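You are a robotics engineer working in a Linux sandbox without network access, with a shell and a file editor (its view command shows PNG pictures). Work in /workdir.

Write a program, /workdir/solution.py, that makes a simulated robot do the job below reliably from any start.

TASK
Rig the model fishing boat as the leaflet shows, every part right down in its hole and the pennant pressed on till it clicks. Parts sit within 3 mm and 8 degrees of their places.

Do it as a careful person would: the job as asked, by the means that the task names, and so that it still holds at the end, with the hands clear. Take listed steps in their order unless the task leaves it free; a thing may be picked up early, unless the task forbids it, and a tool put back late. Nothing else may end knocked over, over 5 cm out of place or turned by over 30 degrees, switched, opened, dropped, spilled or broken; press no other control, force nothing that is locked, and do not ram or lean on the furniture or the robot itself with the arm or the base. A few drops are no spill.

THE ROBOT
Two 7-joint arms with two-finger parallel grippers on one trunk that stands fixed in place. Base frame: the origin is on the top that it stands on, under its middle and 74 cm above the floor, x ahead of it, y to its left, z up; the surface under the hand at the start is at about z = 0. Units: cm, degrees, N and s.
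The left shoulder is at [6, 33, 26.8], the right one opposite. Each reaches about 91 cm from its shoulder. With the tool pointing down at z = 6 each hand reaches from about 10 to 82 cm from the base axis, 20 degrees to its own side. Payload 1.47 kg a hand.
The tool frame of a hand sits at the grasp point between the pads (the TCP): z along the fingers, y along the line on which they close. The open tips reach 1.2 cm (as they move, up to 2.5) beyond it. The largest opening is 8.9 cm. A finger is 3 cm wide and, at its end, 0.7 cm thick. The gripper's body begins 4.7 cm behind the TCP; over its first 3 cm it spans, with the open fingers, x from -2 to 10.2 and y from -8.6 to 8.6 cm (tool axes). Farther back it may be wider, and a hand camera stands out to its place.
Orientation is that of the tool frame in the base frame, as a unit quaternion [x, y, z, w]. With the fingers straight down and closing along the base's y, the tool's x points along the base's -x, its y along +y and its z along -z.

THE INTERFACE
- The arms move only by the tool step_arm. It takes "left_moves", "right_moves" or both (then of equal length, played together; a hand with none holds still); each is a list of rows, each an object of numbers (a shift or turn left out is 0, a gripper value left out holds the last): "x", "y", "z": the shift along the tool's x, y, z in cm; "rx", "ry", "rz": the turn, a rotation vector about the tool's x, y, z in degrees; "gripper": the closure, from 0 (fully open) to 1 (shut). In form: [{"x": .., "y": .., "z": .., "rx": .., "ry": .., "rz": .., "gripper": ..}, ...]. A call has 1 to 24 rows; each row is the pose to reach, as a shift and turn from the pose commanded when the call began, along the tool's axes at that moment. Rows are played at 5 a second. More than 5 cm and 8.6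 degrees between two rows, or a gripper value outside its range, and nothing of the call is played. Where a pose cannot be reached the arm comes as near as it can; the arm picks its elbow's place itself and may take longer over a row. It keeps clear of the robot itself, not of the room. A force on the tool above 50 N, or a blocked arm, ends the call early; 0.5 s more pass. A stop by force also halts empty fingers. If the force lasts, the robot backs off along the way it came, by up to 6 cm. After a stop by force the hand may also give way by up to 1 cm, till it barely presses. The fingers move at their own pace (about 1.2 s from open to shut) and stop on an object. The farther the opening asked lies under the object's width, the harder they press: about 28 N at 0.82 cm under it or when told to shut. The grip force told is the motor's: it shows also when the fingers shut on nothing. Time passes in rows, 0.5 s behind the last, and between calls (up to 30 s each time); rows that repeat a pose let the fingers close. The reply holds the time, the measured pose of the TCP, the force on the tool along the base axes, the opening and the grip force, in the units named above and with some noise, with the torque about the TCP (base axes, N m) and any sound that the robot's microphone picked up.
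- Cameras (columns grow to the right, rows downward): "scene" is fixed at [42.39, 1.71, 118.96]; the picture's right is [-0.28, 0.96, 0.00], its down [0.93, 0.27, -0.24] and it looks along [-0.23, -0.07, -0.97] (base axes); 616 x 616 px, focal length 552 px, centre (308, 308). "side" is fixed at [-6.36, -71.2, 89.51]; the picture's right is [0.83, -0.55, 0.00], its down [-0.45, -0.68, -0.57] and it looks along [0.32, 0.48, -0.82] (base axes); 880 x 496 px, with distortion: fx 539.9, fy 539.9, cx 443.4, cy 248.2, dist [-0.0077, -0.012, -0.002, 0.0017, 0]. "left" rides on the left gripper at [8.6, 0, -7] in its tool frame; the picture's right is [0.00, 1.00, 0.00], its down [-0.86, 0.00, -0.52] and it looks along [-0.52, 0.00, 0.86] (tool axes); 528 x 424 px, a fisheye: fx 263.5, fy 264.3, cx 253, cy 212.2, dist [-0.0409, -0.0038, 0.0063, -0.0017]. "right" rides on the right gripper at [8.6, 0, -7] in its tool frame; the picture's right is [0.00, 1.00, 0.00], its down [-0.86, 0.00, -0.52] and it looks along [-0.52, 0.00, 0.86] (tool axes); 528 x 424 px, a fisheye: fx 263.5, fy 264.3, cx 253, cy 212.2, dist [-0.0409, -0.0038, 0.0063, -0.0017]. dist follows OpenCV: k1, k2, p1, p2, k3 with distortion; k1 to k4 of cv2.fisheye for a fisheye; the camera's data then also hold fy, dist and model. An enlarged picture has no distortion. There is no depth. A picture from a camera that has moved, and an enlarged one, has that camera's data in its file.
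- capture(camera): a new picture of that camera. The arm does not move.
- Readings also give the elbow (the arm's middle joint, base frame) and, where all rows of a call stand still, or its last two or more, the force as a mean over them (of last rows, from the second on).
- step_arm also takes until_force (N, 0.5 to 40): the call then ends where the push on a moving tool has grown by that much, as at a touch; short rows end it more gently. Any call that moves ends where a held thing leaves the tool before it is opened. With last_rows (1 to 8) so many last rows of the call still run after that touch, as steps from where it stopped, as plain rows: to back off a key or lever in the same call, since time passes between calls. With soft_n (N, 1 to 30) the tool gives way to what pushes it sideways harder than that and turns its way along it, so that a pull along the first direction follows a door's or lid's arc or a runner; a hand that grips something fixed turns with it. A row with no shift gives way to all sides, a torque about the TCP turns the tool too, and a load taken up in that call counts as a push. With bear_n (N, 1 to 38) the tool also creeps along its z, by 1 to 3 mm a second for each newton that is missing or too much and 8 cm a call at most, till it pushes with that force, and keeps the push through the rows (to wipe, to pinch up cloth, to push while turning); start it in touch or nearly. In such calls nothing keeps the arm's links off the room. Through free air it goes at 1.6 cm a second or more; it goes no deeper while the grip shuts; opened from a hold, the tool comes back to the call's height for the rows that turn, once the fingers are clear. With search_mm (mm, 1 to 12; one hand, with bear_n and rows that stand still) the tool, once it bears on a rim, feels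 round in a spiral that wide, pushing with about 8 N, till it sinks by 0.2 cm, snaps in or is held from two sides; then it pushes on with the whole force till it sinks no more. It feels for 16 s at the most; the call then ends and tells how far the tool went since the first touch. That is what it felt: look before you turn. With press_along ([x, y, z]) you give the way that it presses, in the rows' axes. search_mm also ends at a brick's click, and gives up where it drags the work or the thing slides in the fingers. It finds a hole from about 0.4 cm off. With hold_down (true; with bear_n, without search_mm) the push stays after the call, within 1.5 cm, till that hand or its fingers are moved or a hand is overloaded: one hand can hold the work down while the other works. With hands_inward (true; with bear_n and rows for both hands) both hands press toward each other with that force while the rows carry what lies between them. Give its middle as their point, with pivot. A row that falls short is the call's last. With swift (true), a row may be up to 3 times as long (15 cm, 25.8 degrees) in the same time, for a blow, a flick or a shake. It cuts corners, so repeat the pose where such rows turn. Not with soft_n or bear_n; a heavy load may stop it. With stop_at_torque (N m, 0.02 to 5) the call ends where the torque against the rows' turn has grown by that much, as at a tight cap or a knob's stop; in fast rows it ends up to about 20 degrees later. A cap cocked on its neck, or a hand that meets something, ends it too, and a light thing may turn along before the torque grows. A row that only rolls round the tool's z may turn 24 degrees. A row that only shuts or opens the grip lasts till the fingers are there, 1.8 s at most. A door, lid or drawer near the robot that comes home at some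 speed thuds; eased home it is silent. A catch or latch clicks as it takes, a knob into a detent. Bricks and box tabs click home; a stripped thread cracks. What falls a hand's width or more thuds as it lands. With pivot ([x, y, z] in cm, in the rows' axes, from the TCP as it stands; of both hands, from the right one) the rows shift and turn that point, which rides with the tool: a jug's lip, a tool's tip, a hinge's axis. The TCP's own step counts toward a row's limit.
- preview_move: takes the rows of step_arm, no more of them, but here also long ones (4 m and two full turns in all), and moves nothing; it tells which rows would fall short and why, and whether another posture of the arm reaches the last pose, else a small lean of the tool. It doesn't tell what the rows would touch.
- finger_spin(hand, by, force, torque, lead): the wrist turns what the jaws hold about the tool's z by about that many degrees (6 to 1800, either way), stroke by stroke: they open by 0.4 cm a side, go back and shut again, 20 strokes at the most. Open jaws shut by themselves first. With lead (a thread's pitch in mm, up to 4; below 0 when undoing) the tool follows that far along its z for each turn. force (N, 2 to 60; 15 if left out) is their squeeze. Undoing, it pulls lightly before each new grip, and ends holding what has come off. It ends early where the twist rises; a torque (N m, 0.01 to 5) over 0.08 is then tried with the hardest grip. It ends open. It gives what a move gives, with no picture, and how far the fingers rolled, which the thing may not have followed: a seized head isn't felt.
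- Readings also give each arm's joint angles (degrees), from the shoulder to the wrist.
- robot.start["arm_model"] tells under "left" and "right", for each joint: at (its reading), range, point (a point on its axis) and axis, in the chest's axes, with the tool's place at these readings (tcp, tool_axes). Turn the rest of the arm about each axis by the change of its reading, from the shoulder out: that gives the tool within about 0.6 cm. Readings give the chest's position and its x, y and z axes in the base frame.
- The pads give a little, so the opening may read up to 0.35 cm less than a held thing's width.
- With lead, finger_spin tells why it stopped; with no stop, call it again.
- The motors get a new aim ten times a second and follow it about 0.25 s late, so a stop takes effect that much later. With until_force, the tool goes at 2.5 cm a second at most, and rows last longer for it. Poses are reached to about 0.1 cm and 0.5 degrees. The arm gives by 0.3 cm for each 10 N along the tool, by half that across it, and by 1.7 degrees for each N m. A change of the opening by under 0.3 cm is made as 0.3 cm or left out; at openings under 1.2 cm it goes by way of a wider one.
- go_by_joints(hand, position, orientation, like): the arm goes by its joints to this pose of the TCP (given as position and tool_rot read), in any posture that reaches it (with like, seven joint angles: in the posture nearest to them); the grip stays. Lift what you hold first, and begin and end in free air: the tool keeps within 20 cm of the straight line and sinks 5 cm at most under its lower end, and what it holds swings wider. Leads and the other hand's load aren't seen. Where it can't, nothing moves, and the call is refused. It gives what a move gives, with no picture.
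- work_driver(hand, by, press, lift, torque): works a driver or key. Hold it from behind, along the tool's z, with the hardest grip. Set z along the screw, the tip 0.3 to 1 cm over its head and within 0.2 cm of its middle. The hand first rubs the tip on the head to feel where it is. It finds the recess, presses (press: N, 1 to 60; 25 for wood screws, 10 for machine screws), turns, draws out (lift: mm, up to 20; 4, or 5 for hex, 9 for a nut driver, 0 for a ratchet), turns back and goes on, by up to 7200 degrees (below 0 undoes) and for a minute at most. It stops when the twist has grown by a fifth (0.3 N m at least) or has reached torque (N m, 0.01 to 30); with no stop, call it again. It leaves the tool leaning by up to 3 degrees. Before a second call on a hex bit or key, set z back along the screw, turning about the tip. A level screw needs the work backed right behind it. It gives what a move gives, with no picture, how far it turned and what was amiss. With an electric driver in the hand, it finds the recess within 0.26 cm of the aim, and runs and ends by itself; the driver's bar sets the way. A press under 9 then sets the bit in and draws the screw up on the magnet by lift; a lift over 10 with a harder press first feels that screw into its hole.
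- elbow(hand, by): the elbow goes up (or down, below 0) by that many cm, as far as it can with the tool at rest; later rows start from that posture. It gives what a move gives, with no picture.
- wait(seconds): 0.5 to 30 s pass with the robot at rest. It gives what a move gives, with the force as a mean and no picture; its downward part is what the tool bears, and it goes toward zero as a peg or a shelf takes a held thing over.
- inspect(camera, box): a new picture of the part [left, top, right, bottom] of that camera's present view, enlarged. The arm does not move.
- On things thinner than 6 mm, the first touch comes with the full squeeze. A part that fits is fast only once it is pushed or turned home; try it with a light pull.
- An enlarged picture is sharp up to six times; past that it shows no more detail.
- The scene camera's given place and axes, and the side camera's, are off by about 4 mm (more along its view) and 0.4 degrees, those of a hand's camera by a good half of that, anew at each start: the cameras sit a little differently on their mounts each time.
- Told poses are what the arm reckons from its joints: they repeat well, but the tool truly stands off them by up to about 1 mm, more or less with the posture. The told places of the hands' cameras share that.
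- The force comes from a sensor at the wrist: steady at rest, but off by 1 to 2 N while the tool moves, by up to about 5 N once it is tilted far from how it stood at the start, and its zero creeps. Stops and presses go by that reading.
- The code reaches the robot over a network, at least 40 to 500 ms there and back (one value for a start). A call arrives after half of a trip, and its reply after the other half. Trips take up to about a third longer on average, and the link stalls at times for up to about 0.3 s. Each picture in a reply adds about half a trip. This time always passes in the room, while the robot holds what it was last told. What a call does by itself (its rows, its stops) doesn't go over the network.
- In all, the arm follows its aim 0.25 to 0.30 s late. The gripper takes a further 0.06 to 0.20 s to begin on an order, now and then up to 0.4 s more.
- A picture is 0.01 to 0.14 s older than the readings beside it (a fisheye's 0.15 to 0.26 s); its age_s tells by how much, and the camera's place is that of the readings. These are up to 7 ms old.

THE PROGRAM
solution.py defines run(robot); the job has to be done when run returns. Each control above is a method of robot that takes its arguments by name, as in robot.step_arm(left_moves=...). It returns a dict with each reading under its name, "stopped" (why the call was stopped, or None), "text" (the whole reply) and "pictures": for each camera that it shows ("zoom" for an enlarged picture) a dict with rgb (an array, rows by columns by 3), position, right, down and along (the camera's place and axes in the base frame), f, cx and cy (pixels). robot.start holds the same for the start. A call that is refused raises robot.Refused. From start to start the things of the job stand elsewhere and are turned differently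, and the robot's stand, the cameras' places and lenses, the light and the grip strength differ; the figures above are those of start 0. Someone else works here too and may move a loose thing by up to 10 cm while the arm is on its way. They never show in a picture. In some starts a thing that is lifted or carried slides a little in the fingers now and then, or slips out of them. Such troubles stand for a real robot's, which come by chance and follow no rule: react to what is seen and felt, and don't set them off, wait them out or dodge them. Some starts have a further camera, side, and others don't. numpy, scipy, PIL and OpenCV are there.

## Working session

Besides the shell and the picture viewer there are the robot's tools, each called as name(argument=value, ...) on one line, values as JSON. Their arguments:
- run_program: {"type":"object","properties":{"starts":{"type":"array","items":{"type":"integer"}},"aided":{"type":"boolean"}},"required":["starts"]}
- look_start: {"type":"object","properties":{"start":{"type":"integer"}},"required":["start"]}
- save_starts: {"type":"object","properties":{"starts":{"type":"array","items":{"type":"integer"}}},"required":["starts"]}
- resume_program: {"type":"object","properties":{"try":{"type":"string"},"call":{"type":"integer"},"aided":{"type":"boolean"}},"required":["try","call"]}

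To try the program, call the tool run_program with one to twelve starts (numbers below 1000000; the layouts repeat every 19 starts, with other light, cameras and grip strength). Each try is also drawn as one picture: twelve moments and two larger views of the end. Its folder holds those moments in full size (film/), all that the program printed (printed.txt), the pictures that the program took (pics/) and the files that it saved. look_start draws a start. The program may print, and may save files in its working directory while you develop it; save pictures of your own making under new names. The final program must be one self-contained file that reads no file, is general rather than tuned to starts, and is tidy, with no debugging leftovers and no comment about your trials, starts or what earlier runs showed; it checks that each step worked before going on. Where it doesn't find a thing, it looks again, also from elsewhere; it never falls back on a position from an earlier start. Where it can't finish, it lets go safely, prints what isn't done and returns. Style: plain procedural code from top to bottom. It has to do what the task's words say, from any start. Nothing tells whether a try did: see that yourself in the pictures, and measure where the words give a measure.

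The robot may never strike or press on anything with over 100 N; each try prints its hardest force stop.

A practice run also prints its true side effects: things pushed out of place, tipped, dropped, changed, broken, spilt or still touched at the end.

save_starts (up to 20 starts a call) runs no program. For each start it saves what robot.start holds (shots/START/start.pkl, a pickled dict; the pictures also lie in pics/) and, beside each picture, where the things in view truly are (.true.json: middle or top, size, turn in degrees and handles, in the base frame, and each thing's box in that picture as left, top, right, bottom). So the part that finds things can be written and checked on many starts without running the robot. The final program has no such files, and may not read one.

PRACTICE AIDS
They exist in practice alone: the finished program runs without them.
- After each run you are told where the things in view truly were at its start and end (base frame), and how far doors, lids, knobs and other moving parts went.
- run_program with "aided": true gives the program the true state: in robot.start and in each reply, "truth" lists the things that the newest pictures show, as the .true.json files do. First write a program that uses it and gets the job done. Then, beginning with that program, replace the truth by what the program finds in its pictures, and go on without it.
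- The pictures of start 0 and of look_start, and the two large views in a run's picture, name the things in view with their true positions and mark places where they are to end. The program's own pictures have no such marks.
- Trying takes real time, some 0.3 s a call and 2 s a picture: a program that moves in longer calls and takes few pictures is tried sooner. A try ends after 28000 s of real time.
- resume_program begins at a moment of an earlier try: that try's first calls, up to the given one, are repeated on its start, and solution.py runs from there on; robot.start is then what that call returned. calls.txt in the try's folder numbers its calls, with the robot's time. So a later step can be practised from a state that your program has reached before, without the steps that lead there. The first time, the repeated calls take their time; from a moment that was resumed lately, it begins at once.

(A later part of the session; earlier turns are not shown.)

```bash
cd /workdir && ls && wc -l src/*.py
```

```text
bu.py
dev.py
fm.py
fv.py
fz.py
lg.py
mk.sh
mon.py
pics
runs
shots
sim.py
sm.sh
solution.py
src
start0
sv.py
t.py
tp.py
tr.py
two.sh
v
x
  154 src/a_geometry.py
  188 src/b_models.py
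  222 src/c_arms.py
  135 src/d_motion.py
  333 src/e_vision.py
  243 src/f_finding.py
  195 src/g_planning.py
  272 src/h_job.py
 1742 total
```

```bash
cd /workdir && cat src/a_geometry.py src/b_models.py
```

```text
import functools
import time

import numpy as np
import cv2
from scipy import ndimage
from scipy.sparse.csgraph import dijkstra
from scipy.spatial import ConvexHull, cKDTree
from scipy.spatial.transform import Rotation

# ---------------------------------------------------------------- poses (4 x 4, cm)

EX, EY, EZ = np.eye(3)


def pose(point=(0, 0, 0), axes=np.eye(3)):
    T = np.eye(4)
    T[:3, :3] = axes
    T[:3, 3] = point
    return T


def turn(axis, degrees):
    return cv2.Rodrigues(np.asarray(axis, float) * np.radians(degrees))[0]


def turn_vector(axes):
    return Rotation.from_matrix(axes).as_rotvec(degrees=True)


def turn_angle(axes):
    return np.degrees(np.arccos(np.clip((np.trace(axes[:3, :3]) - 1) / 2, -1, 1)))


def inverse(T):
    return pose(-T[:3, 3] @ T[:3, :3], T[:3, :3].T)


def apply(T, points):
    return np.asarray(points) @ T[:3, :3].T + T[:3, 3]


def shifted(T, shift):
    return pose(T[:3, 3] + shift, T[:3, :3])


def twist(change):
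    """The pose for a shift (cm) and a rotation vector (radians)."""
    return pose(change[:3], cv2.Rodrigues(np.array(change[3:], float))[0])


def is_near(A, B, distance, angle):
    return np.linalg.norm(A[:3, 3] - B[:3, 3]) < distance and turn_angle(inverse(A) @ B) < angle


def unit(v):
    return v / (np.linalg.norm(v, axis=-1, keepdims=True) + 1e-12)


# ---------------------------------------------------------------- shapes made of convex solids


def span(size):
    return (-size / 2, size / 2) if np.isscalar(size) else size


def box(x, y, z, bevel=0.0):
    """Corners of a box; each side is a length about zero or a (low, high) pair."""
    corners = np.array([(a, b, c) for a in span(x) for b in span(y) for c in span(z)], float)
    if not bevel:
        return corners
    inward = np.sign(corners.mean(0) - corners) * bevel
    return np.vstack([corners + inward * (1 - axis) for axis in np.eye(3)])


def lathe(profile, at=(0, 0, 0), axes=np.eye(3), sides=20):
    """Corners of a round solid from (radius, height) pairs."""
    angles = np.arange(sides) * 2 * np.pi / sides
    rings = [(r * np.cos(a), r * np.sin(a), z) for r, z in profile for a in angles]
    return apply(pose(at, axes), rings)


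def rod(start, end, radius, sides=12):
    along = unit(np.subtract(end, start))
    across = unit(np.cross(along, EZ))
    axes = np.array([across, np.cross(along, across), along]).T
    length = np.linalg.norm(np.subtract(end, start))
    return lathe([(radius, 0), (radius, length)], start, axes, sides)


def plate(outline, thickness):
    """Corners of a flat solid from its outline in x and z."""
    return np.array([(x, y, z) for x, z in outline for y in span(thickness)], float)


def peg(x, y, length, at=(0, 0, 0)):
    """A square peg with a tapered end; a negative length points down."""
    shaft = box(x, y, (0, length - 0.14 * np.sign(length)))
    return np.vstack([shaft, box(x - 0.2, y - 0.2, (length, length))[::2]]) + at


def thin(points, spacing):
    """One of the points from each cell of a grid."""
    cells = np.round(points / spacing) @ (1, 1e3, 1e6)
    return points[np.unique(cells, return_index=True)[1]]


def shape(*solids):
    """Join (colour, corners) pairs into one shape with its edges, faces and surface dots."""
    corners, planes, first_plane, ends, normals, owner, facets = [], [], [], [], [], [], []
    for number, (_, points) in enumerate(solids):
        skin = ConvexHull(points)
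        faces = skin.equations
        for i, (triangle, neighbours) in enumerate(zip(skin.simplices, skin.neighbors)):
            facets.append((points[triangle], faces[i, :3], number))
            for k, j in enumerate(neighbours):
                if i < j and faces[i, :3] @ faces[j, :3] < 0.99999:
                    ends.append(np.delete(triangle, k) + len(corners))
                    normals.append((faces[i, :3], faces[j, :3]))
                    owner.append(number)
        first_plane.append(len(planes))
        planes.extend(np.unique(np.round(faces, 5), axis=0))
        corners.extend(points)
    corners, planes = np.array(corners), np.array(planes)
    triangles, facing, source = map(np.array, zip(*facets))
    sides = triangles[:, 1:] - triangles[:, :1]
    areas = np.linalg.norm(np.cross(sides[:, 0], sides[:, 1]), axis=1) / 2
    chance = np.random.default_rng(0)
    count = int(np.clip(areas.sum() * 40, 2000, 15000))
    drawn = chance.choice(len(areas), count, p=areas / areas.sum())
    dots = np.einsum("nk,nkj->nj", chance.dirichlet((1, 1, 1), count), triangles[drawn])
    beyond = (dots + facing[drawn] * 0.002) @ planes[:, :3].T + planes[:, 3]
    outside = np.maximum.reduceat(beyond, first_plane, axis=1).min(1) > 0
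    dots, drawn = dots[outside], drawn[outside]
    middle = (corners.min(0) + corners.max(0)) / 2
    return dict(solids=solids, corners=corners, planes=planes, first_plane=first_plane,
                ends=np.array(ends), normals=np.array(normals), owner=np.array(owner),
                colours=np.array([colour for colour, _ in solids]),
                dots=dots, dot_normals=facing[drawn], dot_owner=source[drawn],
                area=areas.sum() * outside.mean(), middle=middle,
                radius=np.linalg.norm(corners - middle, axis=1).max(),
                crust=thin(np.vstack([corners, dots]), 0.25 if areas.sum() < 2500 else 0.5))


def ray_hits(body, eye, targets):
    """For each ray and solid: the share of the way to the target at which it enters, or inf."""
    planes = body["planes"]
    slope = (targets - eye) @ planes[:, :3].T + 1e-12
    share = -(planes[:, :3] @ eye + planes[:, 3]) / slope
    enter = np.maximum.reduceat(np.where(slope < 0, share, 0), body["first_plane"], axis=1)
    leave = np.minimum.reduceat(np.where(slope > 0, share, np.inf), body["first_plane"], axis=1)
    return np.where(enter < leave, enter, np.inf)


# ---------------------------------------------------------------- the kit and what stands around it
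# A part's origin lies on the axis of its peg or socket, level with the face it sits on; x is forward.


def spot(x, y, size):
    """The dark mouth of a round (diameter) or square (two sides) hole."""
    if np.isscalar(size):
        return "dark", lathe([(size / 2, -0.01), (size / 2, 0.008)], (x, y, 0), sides=16)
    return "dark", box(*size, (-0.01, 0.008)) + (x, y, 0)


def round_peg(radius, length):
    return lathe([(radius, 0), (radius, 0.13 - length), (radius - 0.1, -length)])


def collar(radius, height):
    return lathe([(radius, 0), (radius, height - 0.06), (radius - 0.06, height)])


def deck_plan(inset, *heights):
    """Corners round the outline of the deck, drawn in by the inset, at each of the heights."""
    half = (3.22, 3.93, 4.52, 4.98, 5.28, 5.46, 5.5, 5.39, 5.02, 4.35, 3.36, 1.95, 0.25)
    side = np.column_stack([np.linspace(-1, 1, 13) * (16.5 - inset), np.subtract(half, inset)])
    return np.array([(x, y, z) for z in heights for x, y in np.vstack([side, side[::-1] * (1, -1)])])


def gaff_rig(colour, tack, clew, throat, peak, boom, spar):
    """Boom, gaff and cloth of a four-cornered sail."""
    return (("brown", rod((0, 0, tack), (boom, 0, clew[1]), spar)),
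            ("brown", rod((0, 0, throat), (peak[0], 0, peak[1]), spar - 0.035)),
            (colour, plate([(0, tack), clew, peak, (0, throat)], 0.2)))


def finger_layer(half, base, tip, rounding, inner, outer):
    side = [(half, base), (half, tip - rounding), (half - 0.3 * rounding, tip - 0.3 * rounding),
            (half - rounding, tip)]
    return "black", plate(side + [(-x, z) for x, z in side], (inner, outer))


HOLES = {"rudder": (0.72, 0.72), "mizzen": (0.82, 0.82), "deckhouse": (1.62, 2.42), "hatch": (2.82, 3.22),
         "mainsail": (1.02, 1.02), "windlass": (0.72, 2.02), "jib": (2.02, 0.82), "cask": 0.82, "pole": 0.62}

# In the leaflet's order: what each part goes on, and where.
SEATS = {
    "rudder": ("hull", pose((-15.3, 0, 0))),
    "tiller": ("rudder", pose((-2.1, 0, 1.2))),
    "deckhouse": ("hull", pose((-7.1, 0, 0))),
    "hatch": ("hull", pose((-1.7, 0, 0))),
    "cask": ("hull", pose((-3.9, -3.9, 0))),
    "windlass": ("hull", pose((7.9, 0, 0))),
    "mizzen": ("hull", pose((-10.9, 0, 0))),
    "mainsail": ("hull", pose((3.5, 0, 0))),
    "jib": ("hull", pose((12.1, 0, 0))),
    "pole 1": ("hull", pose((3.5, -3.8, 0))),
    "pole 2": ("hull", pose((3.5, 3.8, 0))),
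    "pennant": ("mainsail", pose((0, 0, 18.3)))}

# The slot that each part has in its rack.
SLOTS = {
    "rudder": ("sail_rack", pose((6.55, -8, 4.6))),
    "mizzen": ("sail_rack", pose((7, -2.5, 0), turn(EY, -2))),
    "mainsail": ("sail_rack", pose((7, 8.5, 0), turn(EY, -2))),
    "jib": ("sail_rack", pose((-0.8, 3, 0))),
    "pole 1": ("sail_rack", pose((-6, -8, 0))),
    "pole 2": ("sail_rack", pose((-6, -2.5, 0))),
    "tiller": ("fittings_rack", pose((-5.5, -7, 0))),
    "pennant": ("fittings_rack", pose((5, -7, 0))),
    "deckhouse": ("fittings_rack", pose((-3.9, 7.5, 0))),
    "hatch": ("fittings_rack", pose((4, 7.5, 0))),
    "windlass": ("fittings_rack", pose((-3.9, 0, 0))),
    "cask": ("fittings_rack", pose((4, 0, 0)))}
FITTINGS = ("deckhouse", "hatch", "windlass", "cask")

DECK_HOLES = [spot(*T[:2, 3], HOLES[name.split()[0]]) for name, (on, T) in SEATS.items() if on == "hull"]

SHAPES = {
    "hull": shape(("any", deck_plan(0, -8, -0.05)), ("wood", deck_plan(0.02, -0.1, 0)), *DECK_HOLES,
                  *[("white", rod(a, b, 0.175, 6)) for a, b in zip(deck_plan(0, 0), deck_plan(0, 0, 0)[1:])]),
    "holes": shape(*DECK_HOLES),
    "sail_rack": shape(("wood", box(19, 21, (-2.4, 0), 0.06))),
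    "fittings_rack": shape(("wood", box(14, 21, (-2.4, 0), 0.06)),
                           *[spot(*SLOTS[name][1][:2, 3], HOLES[name]) for name in FITTINGS],
                           *[("any", peg(0.5, 0.5, 0.9, SLOTS[name][1][:3, 3])) for name in ("tiller", "pennant")]),
    "rudder": shape(("white", box((-2.8, 0.6), 1.2, (0, 1.2), 0.07)), ("white", peg(0.8, 0.8, 1.7, (-2.1, 0, 1))),
                    ("red", peg(0.7, 0.7, -1.35)), ("red", box((-2.8, -1.54), 0.5, (-6.6, 0.1))),
                    ("red", plate([(-2.8, -1.2), (-4.6, -4), (-4.6, -6.6), (-1.54, -6.6), (-1.54, -1.2)], 0.5))),
    "tiller": shape(*[("dark", box(1.8, side, (0, 1.3))) for side in ((0.41, 0.9), (-0.9, -0.41))],
                    *[("dark", box(side, 1.8, (0, 1.3))) for side in ((0.41, 0.9), (-0.9, -0.41))],
                    ("black", box(0.82, 0.82, (1.28, 1.304))), ("dark", box((0.5, 4.97), 0.6, (0, 1.17), 0.13))),
    "deckhouse": shape(("red", box(3.6, 4, (2.17, 2.6), 0.12)), ("white", box(3.2, 3.6, (0, 2.3), 0.05)),
                       ("white", peg(1.6, 2.4, -1.2)),
                       *[("black", rod((x, -1.82, 1.25), (x, 1.82, 1.25), 0.3)) for x in (-0.7, 0.7)]),
    "hatch": shape(("green", box(3.6, 4, (0, 1.4), 0.09)), ("green", peg(2.8, 3.2, -1)),
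                   *[("wood", box(x, 4, (1.38, 1.5))) for x in ((0.8, 1.2), (-1.2, -0.8))]),
    "cask": shape(("brown", lathe([(0.79, 0), (0.88, 0.6), (0.905, 1.15), (0.88, 1.7), (0.79, 2.3)])),
                  ("brown", round_peg(0.4, 1.25)),
                  *[("black", lathe([(0.925, z - 0.09), (0.925, z + 0.09)])) for z in (0.5, 1.78)]),
    "windlass": shape(("black", box(1.4, 3.6, (0, 0.4), 0.07)), ("black", peg(0.7, 2, -1.2)),
                      *[("black", box(1.2, y, (0.2, 1.91), 0.08)) for y in ((1.1, 1.5), (-1.5, -1.1))],
                      *[("yellow", lathe([(0.45, 0), (0.55, y)], (0, 0, 1.24), turn(EX, 90), 12))
                        for y in (1.1, -1.1)]),
    "mizzen": shape(("white", collar(0.75, 0.5)), ("brown", lathe([(0.395, 0.1), (0.315, 13.5)])),
                    ("brown", peg(0.8, 0.8, -1.8)), *gaff_rig("yellow", 4.4, (-7.5, 4.8), 9, (-4.6, 12.2), -7.8, 0.2)),
    "mainsail": shape(("white", collar(0.85, 0.5)), ("brown", lathe([(0.495, 0.1), (0.4, 18.3)])),
                      ("brown", peg(1, 1, -1.8)), ("brown", lathe([(0.25, 18), (0.25, 19.3), (0.15, 19.5)])),
                      *gaff_rig("red", 4.6, (-12.2, 5), 12.3, (-7.55, 16.6), -12.5, 0.24)),
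    "jib": shape(("brown", box(3, 1.34, (0, 1.3), 0.08)), ("brown", peg(2, 0.8, -1.8)),
                 ("brown", rod((0, 0, 0.68), (8.2, 0, 1.05), 0.29)),
                 ("white", plate([(-3.56, 3.32), (-6.21, 14.42), (7.62, 1.15)], 0.22))),
    "pole": shape(("wood", collar(0.545, 0.45)), ("wood", lathe([(0.405, 0.1), (0.345, 13.5)])),
                  ("white", lathe([(0.345, 13.5), (0.28, 16.5)])), ("wood", round_peg(0.3, 1.8))),
    "pennant": shape(("yellow", lathe([(0.645, 0), (0.645, 1.58), (0.3, 1.9)])),
                     ("blue", plate([(-3.6, 1), (-0.5, 0.28), (-0.5, 1.72)], 0.16))),
    "bottle": shape(("juice", lathe([(2.6, 0), (2.6, 9.8), (2.3, 11.3), (1.5, 13)])),
                    ("any", lathe([(1.5, 13), (1.5, 16.5)]))),
    "leaflet": shape(("white", plate([(0, 0.6), (13.9, 26.5), (14.1, 26.4), (0.2, 0.5)], 42)),
                     ("any", plate([(0.4, 0), (14.1, 26), (19.3, 0)], 41.6))),
    "clutter": shape(("any", box((-12, 45), (-16, -6), (0, 17))), ("any", box((-12, 45), (-80, -16), (0, 25))),
                     ("any", box((27, 45), (-16, -6), (0, 27)))),
    "foot": shape(("any", lathe([(6.4, 0), (6.4, 1.5)])), ("any", lathe([(4.8, 0), (4.8, 20)]))),
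    "post": shape(("any", lathe([(4.8, 0), (4.8, 12)])), ("any", box((-11, 6), 6, (9, 12)))),
    "finger": shape(finger_layer(1.46, -3.65, -0.04, 0.26, 0, 0.19), finger_layer(1.6, -4, 0, 0.26, 0.19, 0.69),
                    finger_layer(0.79, -4.3, -0.78, 0.47, 0.69, 1.39), ("any", box(3.4, (0.1, 4.4), (-9, -3.4)))),
    "palm": shape(("any", np.vstack([box(4, 10, (-5, -4.7)), box(7.6, 10, (-15, -9))])))}

# Where the pads may take a part: the point between them, the headings of the line on which
# they close, the part's width there, and how much less that grip is liked.
ACROSS, LENGTHWISE, ANY_WAY = (90, 270), (0, 180), range(0, 360, 30)
GRIPS = {
    "rudder": [((-0.9, 0, 0.95), ACROSS, 1.2, 0), ((-1.1, 0, 0.9), LENGTHWISE, 3.4, 1)],
    "tiller": [((0, 0, 0.95), ACROSS, 1.8, 0)] + [((2.05, y, 0.7), LENGTHWISE, 5.9, 2) for y in (-0.35, 0.35)],
    "deckhouse": [((0, 0, 2.4), LENGTHWISE, 3.6, 0), ((0, 0, 2.4), ACROSS, 4, 0)],
    "hatch": [((0, 0, 0.95), LENGTHWISE, 3.6, 0), ((0, 0, 0.95), ACROSS, 4, 0)],
    "cask": [((0, 0, 1.4), ANY_WAY, 1.87, 0)],
    "windlass": [((0, 0, 1.5), ACROSS, 3.6, 0), ((0, 0, 1.5), LENGTHWISE, 1.4, 0)],
    "mizzen": [((0, 0, 10), ACROSS, 0.7, 0), ((0, 0, 12.6), ANY_WAY, 0.67, 0.4)],
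    "mainsail": [((0, 0, 15.8), ACROSS, 0.88, 0), ((0, 0, 17), ANY_WAY, 0.87, 0.3)],
    "jib": [((0, 0, 0.95), ACROSS, 1.4, 0), ((0, 0, 6.6), ACROSS, 0.2, 0)]
    + [((0, y, 0.7), LENGTHWISE, 3, 2) for y in (-0.62, 0.62)],
    "pole": [((0, 0, 12.8), ANY_WAY, 0.72, 0), ((0, 0, 14.8), ANY_WAY, 0.7, 0.3)],
    "pennant": [((0, 0, 1.3), ACROSS, 1.29, 0), ((0, 0, 1.3), (60, 120, 240, 300), 1.29, 0.5)]
    + [((-1.48, y, 1), LENGTHWISE, 4.25, 2) for y in (-0.2, 0.2)]}

# How far each part goes in from the first touch.
STROKES = {"rudder": 1.4, "tiller": 1.5, "deckhouse": 1.2, "hatch": 1.0, "cask": 1.2, "windlass": 1.2,
           "mizzen": 1.8, "mainsail": 1.8, "jib": 1.8, "pole": 1.8, "pennant": 1.2}

TOPS = ("hull", "fittings_rack", "sail_rack")
ROUND = ("cask", "pole", "bottle")
REVERSIBLE = ("deckhouse", "hatch", "windlass")


def kind(name):
    return name.split()[0]


def same_turns(name, every=30):
    """The turns about its own axis under which a thing looks and fits the same."""
    every = every if kind(name) in ROUND else 180 if name in REVERSIBLE else 360
    return [pose(axes=turn(EZ, angle)) for angle in range(0, 360, every)]


@functools.cache
def rest_poses(name):
    """The ways in which a thing can rest on a level top at z = 0, with its middle over the origin."""
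    body = SHAPES[kind(name)]
    downs = [-EZ]
    if name in SEATS:
        centre = body["dots"].mean(0)
        faces = ConvexHull(body["corners"]).equations
        heights = -(faces[:, :3] @ centre + faces[:, 3])
        downs = []
        for down in faces[np.argsort(heights), :3]:
            nudged = down + 0.07 * unit(np.cross(down, lathe([(1, 0.4), (1, -0.4)], sides=6)))
            met = faces[np.argmax(nudged @ faces[:, :3].T / heights, axis=1), :3]
            twins = np.array([T[:3, :3] @ down for T in same_turns(name, 6)])
            if (met @ twins.T).max(1).min() > 0.99 and all((twins @ known).max() < 0.97 for known in downs):
                downs.append(down)
    poses = []
    for down in downs:
        if kind(name) in ROUND:
            down = np.array([0, np.hypot(*down[:2]), down[2]])
        axes = turn(unit(np.cross(down + 1e-9, -EZ)), np.degrees(np.arccos(np.clip(-down[2], -1, 1))))
        x, y, _ = axes @ body["middle"]
        poses.append(pose((-x, -y, (body["corners"] @ down).max()), axes))
    return poses
```

```bash
cd /workdir && cat src/c_arms.py src/d_motion.py
```

```text
# ---------------------------------------------------------------- the arms and the room they need

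HANDS = ("left", "right")
OTHER = {"left": "right", "right": "left"}
MIRROR = {"left": np.array([1.0, -1, 1]), "right": np.ones(3)}
WIDEST = 8.87
CAMERA = pose((8.6, 0, -7), turn(EY, -31.15) @ turn(EZ, 90))

# The right arm stretched upright, from its shoulder; the left one is its mirror image.
JOINTS = np.array([(0, 0, 0), (0, 0, 0), (0, 0, 0), (5.25, 0, 29.3),
                   (-2.5, 0, 63.55), (-2.5, 0, 63.55), (-10.1, 0, 88.23)])
LOWEST = np.array([-163, -104, -163, 40, -163, -83, -160])
HIGHEST = np.array([163, 106, 163, 174, 163, 166, 160])
PARKED = np.array([-150.0, -8, 80, 84, 0, 90, 0])
# Balls that cover the links: link, x, y, z, radius.
LINK_BALLS = np.array([
    (1, 0, 7, 0, 5.8), (1, 0, 8, 6, 5), (1, 0, 7, 11, 5.5), (1, 0, 1, 11, 5.5), (1, 0, 0, 17, 4.8),
    (2, 1, 0, 23, 4.8), (2, 5.25, 3, 29.3, 5.3), (2, 5.25, -2, 29.3, 5),
    (3, 5.25, -7, 29.3, 5.3), (3, 1, -8, 33, 4.5), (3, -2.5, -6.5, 37, 5), (3, -2.5, 0, 38, 5),
    (3, -2.5, 0, 43, 4.6), (4, -2.5, 0, 48, 4.6), (4, -2.5, -4, 53, 4), (4, -2.5, -6, 58, 3.8),
    (4, -2.5, -4.5, 63.5, 4.6), (5, -2.5, 1.5, 63.5, 4.8), (5, -9.5, 0, 59.5, 4.3),
    (5, -10.1, 0, 65, 4.3)])
UPPER_ARM, FOREARM, WRIST, HAND = slice(0, 5), slice(5, 15), slice(15, None), slice(21, None)
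FOOT_BALLS = np.array([(0, 0, -25, 6.3), (0, 0, -19, 5), (0, 0, -13, 5), (0, 0, -7, 5), (0, 0, 0, 5.7)])
POST_BALLS = np.array([(0, 0, 3, 5.5), (0, 0, 9, 5.5), (4, 0, 10, 3), (-7, 0, 10, 5), (-9.5, 1, 79, 8)]
                      + [(0.5 - 0.207 * z, 0, z, 3) for z in range(14, 76, 3)])

now = {}       # the robot, its newest reply, and what is known about each hand
places = {}    # the pose of each thing that has been found and is not in a hand


def tip_reach(width):
    """How far the finger tips stand beyond the TCP at that opening."""
    return np.sqrt(5.5 ** 2 - (width / 2 - 0.89) ** 2) - 2.9


def both_sides(balls):
    return np.vstack([balls, np.multiply(balls, (1, -1, 1, 1))])


def rough_hand(width):
    """A few large balls that cover the gripper, in the tool frame."""
    y, z = width / 2, tip_reach(width)
    body = [(0, 0, -18, 4.8), (0, 0, -12.5, 4.5), (9.2, 0, -8.4, 2.2), (6, 0, -10.8, 2.4)]
    side = [(0, y + 0.4, z - 1.4, 1.9), (0, y + 0.9, z - 4, 2), (0, 3.2 + 0.35 * width, z - 7, 2.5),
            (0, 2.2, -7.6, 3.3)]
    return np.vstack([body, both_sides(side)])


def fine_hand(width):
    """Many small balls that follow the fingers closely and the rest of the gripper with room to spare."""
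    y, z = width / 2, tip_reach(width)
    side = [(x, y + 0.33, z - 0.33 - 0.7 * i, 0.33) for x in np.linspace(-1.27, 1.27, 5) for i in range(6)]
    side += [(x, y + out, z - 0.12, 0.17) for x in (-1.48, 1.48) for out in (0.1, 0.58)]
    side += [(x, y + 0.8, z - 1.35 - 0.9 * i, 0.58) for x in (-0.3, 0.3) for i in range(4)]
    for x in (-0.9, 0.9):
        side += [(x, y + 1.2, z - 4.7, 1.15), (x, y + 2.7, z - 6.1, 1.6)]
        side += [(x, across, -6.1, 1.7) for across in (0.7, 2.2, 3.7)]
    side += [(0, 3.8 + 0.35 * width, z - 7.2, 2.3), (0, 2.2, -9, 3.6)]
    body = [(0, 0, -18, 5.4), (0, 0, -15, 5), (0, 0, -12, 4.9),
            (9.3, 0, -8.3, 2.5), (7.3, 0, -10, 2.4), (5.2, 0, -11.3, 2.4)]
    return np.vstack([body, both_sides(side)])


def hinge(degrees, joint):
    """Rotation matrices for angles of a joint; the even joints turn about z, the odd ones about y."""
    c, s = np.cos(np.radians(degrees)), np.sin(np.radians(degrees))
    i, j, k = (2, 0, 1) if joint % 2 else (0, 1, 2)
    axes = np.zeros((len(c), 3, 3))
    axes[:, i, i], axes[:, j, j], axes[:, j, i], axes[:, i, j], axes[:, k, k] = c, c, s, -s, 1
    return axes


def link_frames(hand, postures):
    """Axes (mirrored for the left arm) and joint points of all links in each posture."""
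    postures = np.atleast_2d(postures)
    axes, points = np.empty((len(postures), 7, 3, 3)), np.empty((len(postures), 7, 3))
    frame, point = np.diag(MIRROR[hand]), now[hand]["shoulder"]
    for joint in range(7):
        point = point + frame @ (JOINTS[joint] - JOINTS[max(joint - 1, 0)])
        frame = frame @ hinge(postures[:, joint], joint)
        axes[:, joint], points[:, joint] = frame, point
    return axes, points


def tool_at(hand, posture):
    axes, points = link_frames(hand, posture)
    return pose(points[0, 6], axes[0, 6] * MIRROR[hand] * (-1, -1, 1))


def postures_for(hand, T):
    """A spread of the postures within the joints' range that put the tool at T."""
    roll = np.tile(np.arange(-160.0, 161, 5), 2)
    flange = MIRROR[hand][:, None] * T[:3, :3] * MIRROR[hand] * (-1, -1, 1)
    last = flange @ hinge(-roll, 6)
    wrist = MIRROR[hand] * (T[:3, 3] - now[hand]["shoulder"]) - last @ (JOINTS[6] - JOINTS[5])
    upper, fore = JOINTS[3], JOINTS[4] - JOINTS[3]
    bend = ((wrist ** 2).sum(1) - upper @ upper - fore @ fore) / (2 * np.sqrt((upper @ upper) * (fore @ fore)))
    elbow = np.degrees(np.arccos(bend.clip(-1, 1)) + np.arccos(unit(upper) @ unit(fore)))
    before = -fore - upper @ hinge(elbow, 3)
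    after = -np.einsum("nji,nj->ni", last, wrist)
    sine = -after[:, 1] / before[:, 0]
    swing = np.arcsin(sine.clip(-1, 1))
    swing[len(roll) // 2:] = np.pi - swing[len(roll) // 2:]
    nod = np.arctan2(before[:, 0] * np.cos(swing), before[:, 2]) - np.arctan2(after[:, 0], after[:, 2])
    outer = np.column_stack([elbow, np.degrees(swing), np.degrees(nod), roll])
    ball = last @ (hinge(outer[:, 0], 3) @ hinge(outer[:, 1], 4) @ hinge(outer[:, 2], 5)).transpose(0, 2, 1)
    inner = np.degrees([np.arctan2(ball[:, 1, 2], ball[:, 0, 2]), np.arccos(ball[:, 2, 2].clip(-1, 1)),
                        np.arctan2(ball[:, 2, 1], -ball[:, 2, 0])]).T
    found = np.hstack([inner, outer])[(abs(bend) < 1) & (abs(sine) < 1)]
    found = np.vstack([found, found * (1, -1, 1, 1, 1, 1, 1) + (180, 0, 180, 0, 0, 0, 0)])
    found = (found + 180) % 360 - 180
    return found[in_range(found)]


def in_range(postures):
    return ((postures >= LOWEST) & (postures <= HIGHEST)).all(-1)


def strain(postures):
    """How awkward postures are: twisted, or near the end of a joint's range."""
    share = (2 * postures - LOWEST - HIGHEST) / (HIGHEST - LOWEST)
    return 0.6 * (share ** 10).sum(-1) + share ** 2 @ (0.5, 0.1, 0.9, 0, 0.9, 0.1, 0.1)


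def follow(hand, posture, poses):
    """The postures through which the arm follows the poses with the least motion, or None."""
    way = []
    for T in poses:
        for _ in range(8):
            axes, points = (value[0] for value in link_frames(hand, posture))
            tool = axes[6] * MIRROR[hand] * (-1, -1, 1)
            error = np.r_[(T[:3, 3] - points[6]) / 30, cv2.Rodrigues(T[:3, :3] @ tool.T)[0].ravel()]
            if error @ error < 1e-5:
                break
            spins = np.array([axes[j, :, 1] if j % 2 else axes[j, :, 2] for j in range(7)]) * MIRROR[hand][1]
            rates = np.vstack([np.cross(spins, points[6] - points).T / 30, spins.T])
            posture = posture + np.degrees(rates.T @ np.linalg.solve(rates @ rates.T + 1e-4 * np.eye(6), error))
        if error @ error >= 1e-5 or not in_range(posture):
            return None
        way.append(posture)
    return np.array(way)


def arm_balls(hand, postures, tool_balls):
    """Centres (posture, ball, xyz) and radii of the balls of the links and of the tool."""
    axes, points = link_frames(hand, postures)
    link = np.r_[LINK_BALLS[:, 0].astype(int), np.full(len(tool_balls), 6)]
    local = np.vstack([LINK_BALLS[:, 1:4] - JOINTS[link[:len(LINK_BALLS)]],
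                       tool_balls[:, :3] * MIRROR[hand] * (-1, -1, 1)])
    centres = np.einsum("nbij,bj->nbi", axes[:, link], local) + points[:, link]
    return centres, np.r_[LINK_BALLS[:, 4], tool_balls[:, 3]]


def ball_gaps(centres, radii, other_centres, other_radii):
    """For each posture, the least gap between two sets of balls."""
    squares = ((centres ** 2).sum(-1)[..., None] + (other_centres ** 2).sum(-1)[..., None, :]
               - 2 * centres @ np.swapaxes(other_centres, -1, -2))
    return (np.sqrt(abs(squares)) - radii[:, None] - other_radii).min((-1, -2))


def robot_gaps(hand, centres, radii, other_arm):
    """For each posture, the least gap to the post, to the other arm and within the arm itself."""
    feet = {side: FOOT_BALLS + np.r_[now[side]["shoulder"], 0] for side in HANDS}
    fixed = np.vstack([POST_BALLS, feet[OTHER[hand]], other_arm])
    return np.min([ball_gaps(centres, radii, fixed[:, :3], fixed[:, 3]),
                   ball_gaps(centres[:, WRIST], radii[WRIST], feet[hand][:, :3], feet[hand][:, 3]),
                   ball_gaps(centres[:, WRIST], radii[WRIST], centres[:, UPPER_ARM], radii[UPPER_ARM]),
                   ball_gaps(centres[:, HAND], radii[HAND], centres[:, FOREARM], radii[FOREARM])], axis=0)


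def room_gaps(room, centres, radii, enough=5.0):
    """For each set of balls, the least gap (up to enough) to the things and the table."""
    gaps = centres[..., 2] - radii - room["floor"]
    for group in (radii < 1, radii >= 1):
        if group.any():
            far = room["tree"].query(centres[..., group, :], distance_upper_bound=radii[group].max() + enough)[0]
            gaps[..., group] = np.minimum(gaps[..., group], far - radii[group])
    return np.minimum(gaps.min(-1), enough)


def free_gaps(hand, postures, tool_balls, room, other_arm, enough=5.0):
    """For each posture, the least gap of the whole arm to anything."""
    centres, radii = arm_balls(hand, postures, tool_balls)
    moving = slice(FOREARM.start, None)
    return np.minimum(room_gaps(room, centres[:, moving], radii[moving], enough),
                      robot_gaps(hand, centres, radii, other_arm))


def find_way(hand, first, last, tool_balls, room, other_arm):
    """Postures from first to last between which the joints may turn evenly, or None."""
    chance = np.random.default_rng(len(now["refusals"]))
    ends = free_gaps(hand, [first, last], tool_balls, room, other_arm) - 0.3
    for count, margin in ((0, 3), (150, 3), (400, 2), (800, 1.2)):
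        share, raised = chance.random((2, count, 1))
        nodes = first + (last - first) * (1.4 * share - 0.2).clip(0, 1)
        nodes[:, [1, 3]] += ((-25, 75) - nodes[:, [1, 3]]) * raised ** 2
        nodes += chance.normal(size=(count, 7)) * chance.random((count, 1)) * (10 + count / 15)
        nodes = np.vstack([first, last, nodes[in_range(nodes)]])
        keep = free_gaps(hand, nodes, tool_balls, room, other_arm) > margin + 1
        keep[:2] = True
        nodes = nodes[keep][:200]
        lengths = np.linalg.norm((nodes[:, None] - nodes) * (1, 1.5, 1, 1.2, 0.6, 0.6, 0.25), axis=2) + 10
        for _ in range(1 + count):
            before = dijkstra(lengths, indices=1, return_predecessors=True)[1]
            if before[0] < 0:
                break
            route = [0]
            while route[-1] != 1:
                route.append(before[route[-1]])
            for a, b in zip(route, route[1:]):
                steps = np.linspace(nodes[a], nodes[b], int(abs(nodes[a] - nodes[b]).max() / 2) + 2)
                eased = [gap + 0.1 * abs(steps - end).max(1) for gap, end in zip(ends, (first, last))]
                needed = np.minimum(np.min(eased, axis=0), margin)
                if (free_gaps(hand, steps, tool_balls, room, other_arm, margin) < needed).any():
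                    lengths[a, b] = lengths[b, a] = 0
                    break
            else:
                return nodes[route]
    return None


# ---------------------------------------------------------------- moving

TALLEST = 27.0    # the arms stay above this height until they have seen what stands on the table


class Trouble(Exception):
    """A step did not work."""


def note_readings(reply):
    for hand in HANDS:
        axes = Rotation.from_quat(reply[hand + "_tool_rot"]).as_matrix()
        now[hand].update(tool=pose(reply[hand + "_position"], axes),
                         posture=np.array(reply[hand + "_joint angles"]),
                         width=float(np.clip(reply[hand + "_grip_width"], 0, WIDEST)),
                         force=np.array(reply[hand + "_wrist_force"]))
    now["heard"] += str(reply.get("heard", ""))
    hand = holder()
    if hand and ("left the tool" in (reply["stopped"] or "") or now[hand]["width"] < 0.4 * now[hand]["bite"] - 0.1):
        raise Trouble(f"the {lose(hand)} has slipped out")
    return reply


def holder():
    return next((hand for hand in HANDS if now[hand]["holds"]), None)


def held_pose(hand):
    return now[hand]["tool"] @ now[hand]["hold"]


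def lose(hand):
    """Note that the hand no longer has its part, and where that was; gives its name."""
    arm = now[hand]
    name = arm["holds"]
    now["lost"][name] = held_pose(hand)
    arm.update(holds=None, hold=None)
    return name


def begin(robot):
    places.clear()
    now.clear()
    now.update(robot=robot, refusals=[], floor=TALLEST, seated=[], lost={}, heard="")
    for hand in HANDS:
        shoulder = np.add(robot.start["chest position"], robot.start["arm_model"][hand]["point"][0])
        now[hand] = dict(shoulder=shoulder, camera=CAMERA, holds=None, hold=None)
    note_readings(robot.start)


def step(hand, rows, **options):
    return note_readings(now["robot"].step_arm(**{hand + "_moves": rows}, **options))


def move(hand, goal, stride=2.5, **options):
    """Move the tool straight to the goal, by at most a stride in each row."""
    way = inverse(now[hand]["tool"]) @ goal
    count = int(np.clip(np.ceil(max(np.linalg.norm(way[:3, 3]) / stride, turn_angle(way) / 6)), 1, 24))
    change = np.r_[way[:3, 3], turn_vector(way[:3, :3])]
    keys = ("x", "y", "z", "rx", "ry", "rz")
    return step(hand, [dict(zip(keys, (change * (i + 1) / count).tolist())) for i in range(count)], **options)


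def set_opening(hand, width):
    return step(hand, [{"gripper": float(np.clip(1 - width / WIDEST, 0, 1))}] * 2)


def room_without(*names):
    """What the arms must keep off: the table and all things but those named."""
    crusts = [apply(T, SHAPES[kind(name)]["crust"]) for name, T in places.items() if name not in names]
    return dict(tree=cKDTree(np.vstack(crusts + [POST_BALLS[:1, :3]]), balanced_tree=False), floor=now["floor"])


def load_balls(name, hold):
    """Balls that cover a part at that pose in the hand."""
    centres = thin(SHAPES[kind(name)]["crust"], 1.6)
    return np.column_stack([apply(hold, centres), np.full(len(centres), 0.8)])


def tool_balls(hand):
    arm = now[hand]
    balls = rough_hand(arm["width"])
    return np.vstack([balls, load_balls(arm["holds"], arm["hold"])]) if arm["holds"] else balls


def standing_arm(hand, posture=None):
    """The balls of an arm that stands still, where it is or in the posture given."""
    centres, radii = arm_balls(hand, now[hand]["posture"] if posture is None else posture, tool_balls(hand))
    return np.column_stack([centres[0], radii])


def swing(hand, first, last):
    """Turn the joints evenly, in pieces that keep the tool near a straight line."""
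    middle = (first + last) / 2
    a, b, c = (tool_at(hand, posture) for posture in (first, middle, last))
    if np.linalg.norm(b[:3, 3] - (a[:3, 3] + c[:3, 3]) / 2) > 12 or b[2, 3] < min(a[2, 3], c[2, 3]) - 2.5:
        swing(hand, first, middle)
        swing(hand, middle, last)
        return
    reply = note_readings(now["robot"].go_by_joints(
        hand=hand, position=c[:3, 3].tolist(), orientation=Rotation.from_matrix(c[:3, :3]).as_quat().tolist(),
        like=last.tolist()))
    if reply["stopped"]:
        raise Trouble(f"the {hand} arm was stopped: {reply['stopped']}")


def travel(hand, posture):
    """Take the arm to that posture by a free way."""
    room = room_without()
    for _ in range(4):
        if abs(now[hand]["posture"] - posture).max() < 0.5:
            return
        way = find_way(hand, now[hand]["posture"], posture, tool_balls(hand), room, standing_arm(OTHER[hand]))
        if way is None:
            break
        try:
            for first, last in zip(way, way[1:]):
                swing(hand, first, last)
            return
        except now["robot"].Refused as refusal:
            now["refusals"].append(refusal)
    raise Trouble(f"the {hand} arm finds no way")


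def park(hand):
    if abs(now[hand]["posture"] - PARKED).max() > 10:
        travel(hand, PARKED)


def go(hand, posture):
    """Clear the other arm away and take this one to the posture."""
    park(OTHER[hand])
    travel(hand, posture)
```

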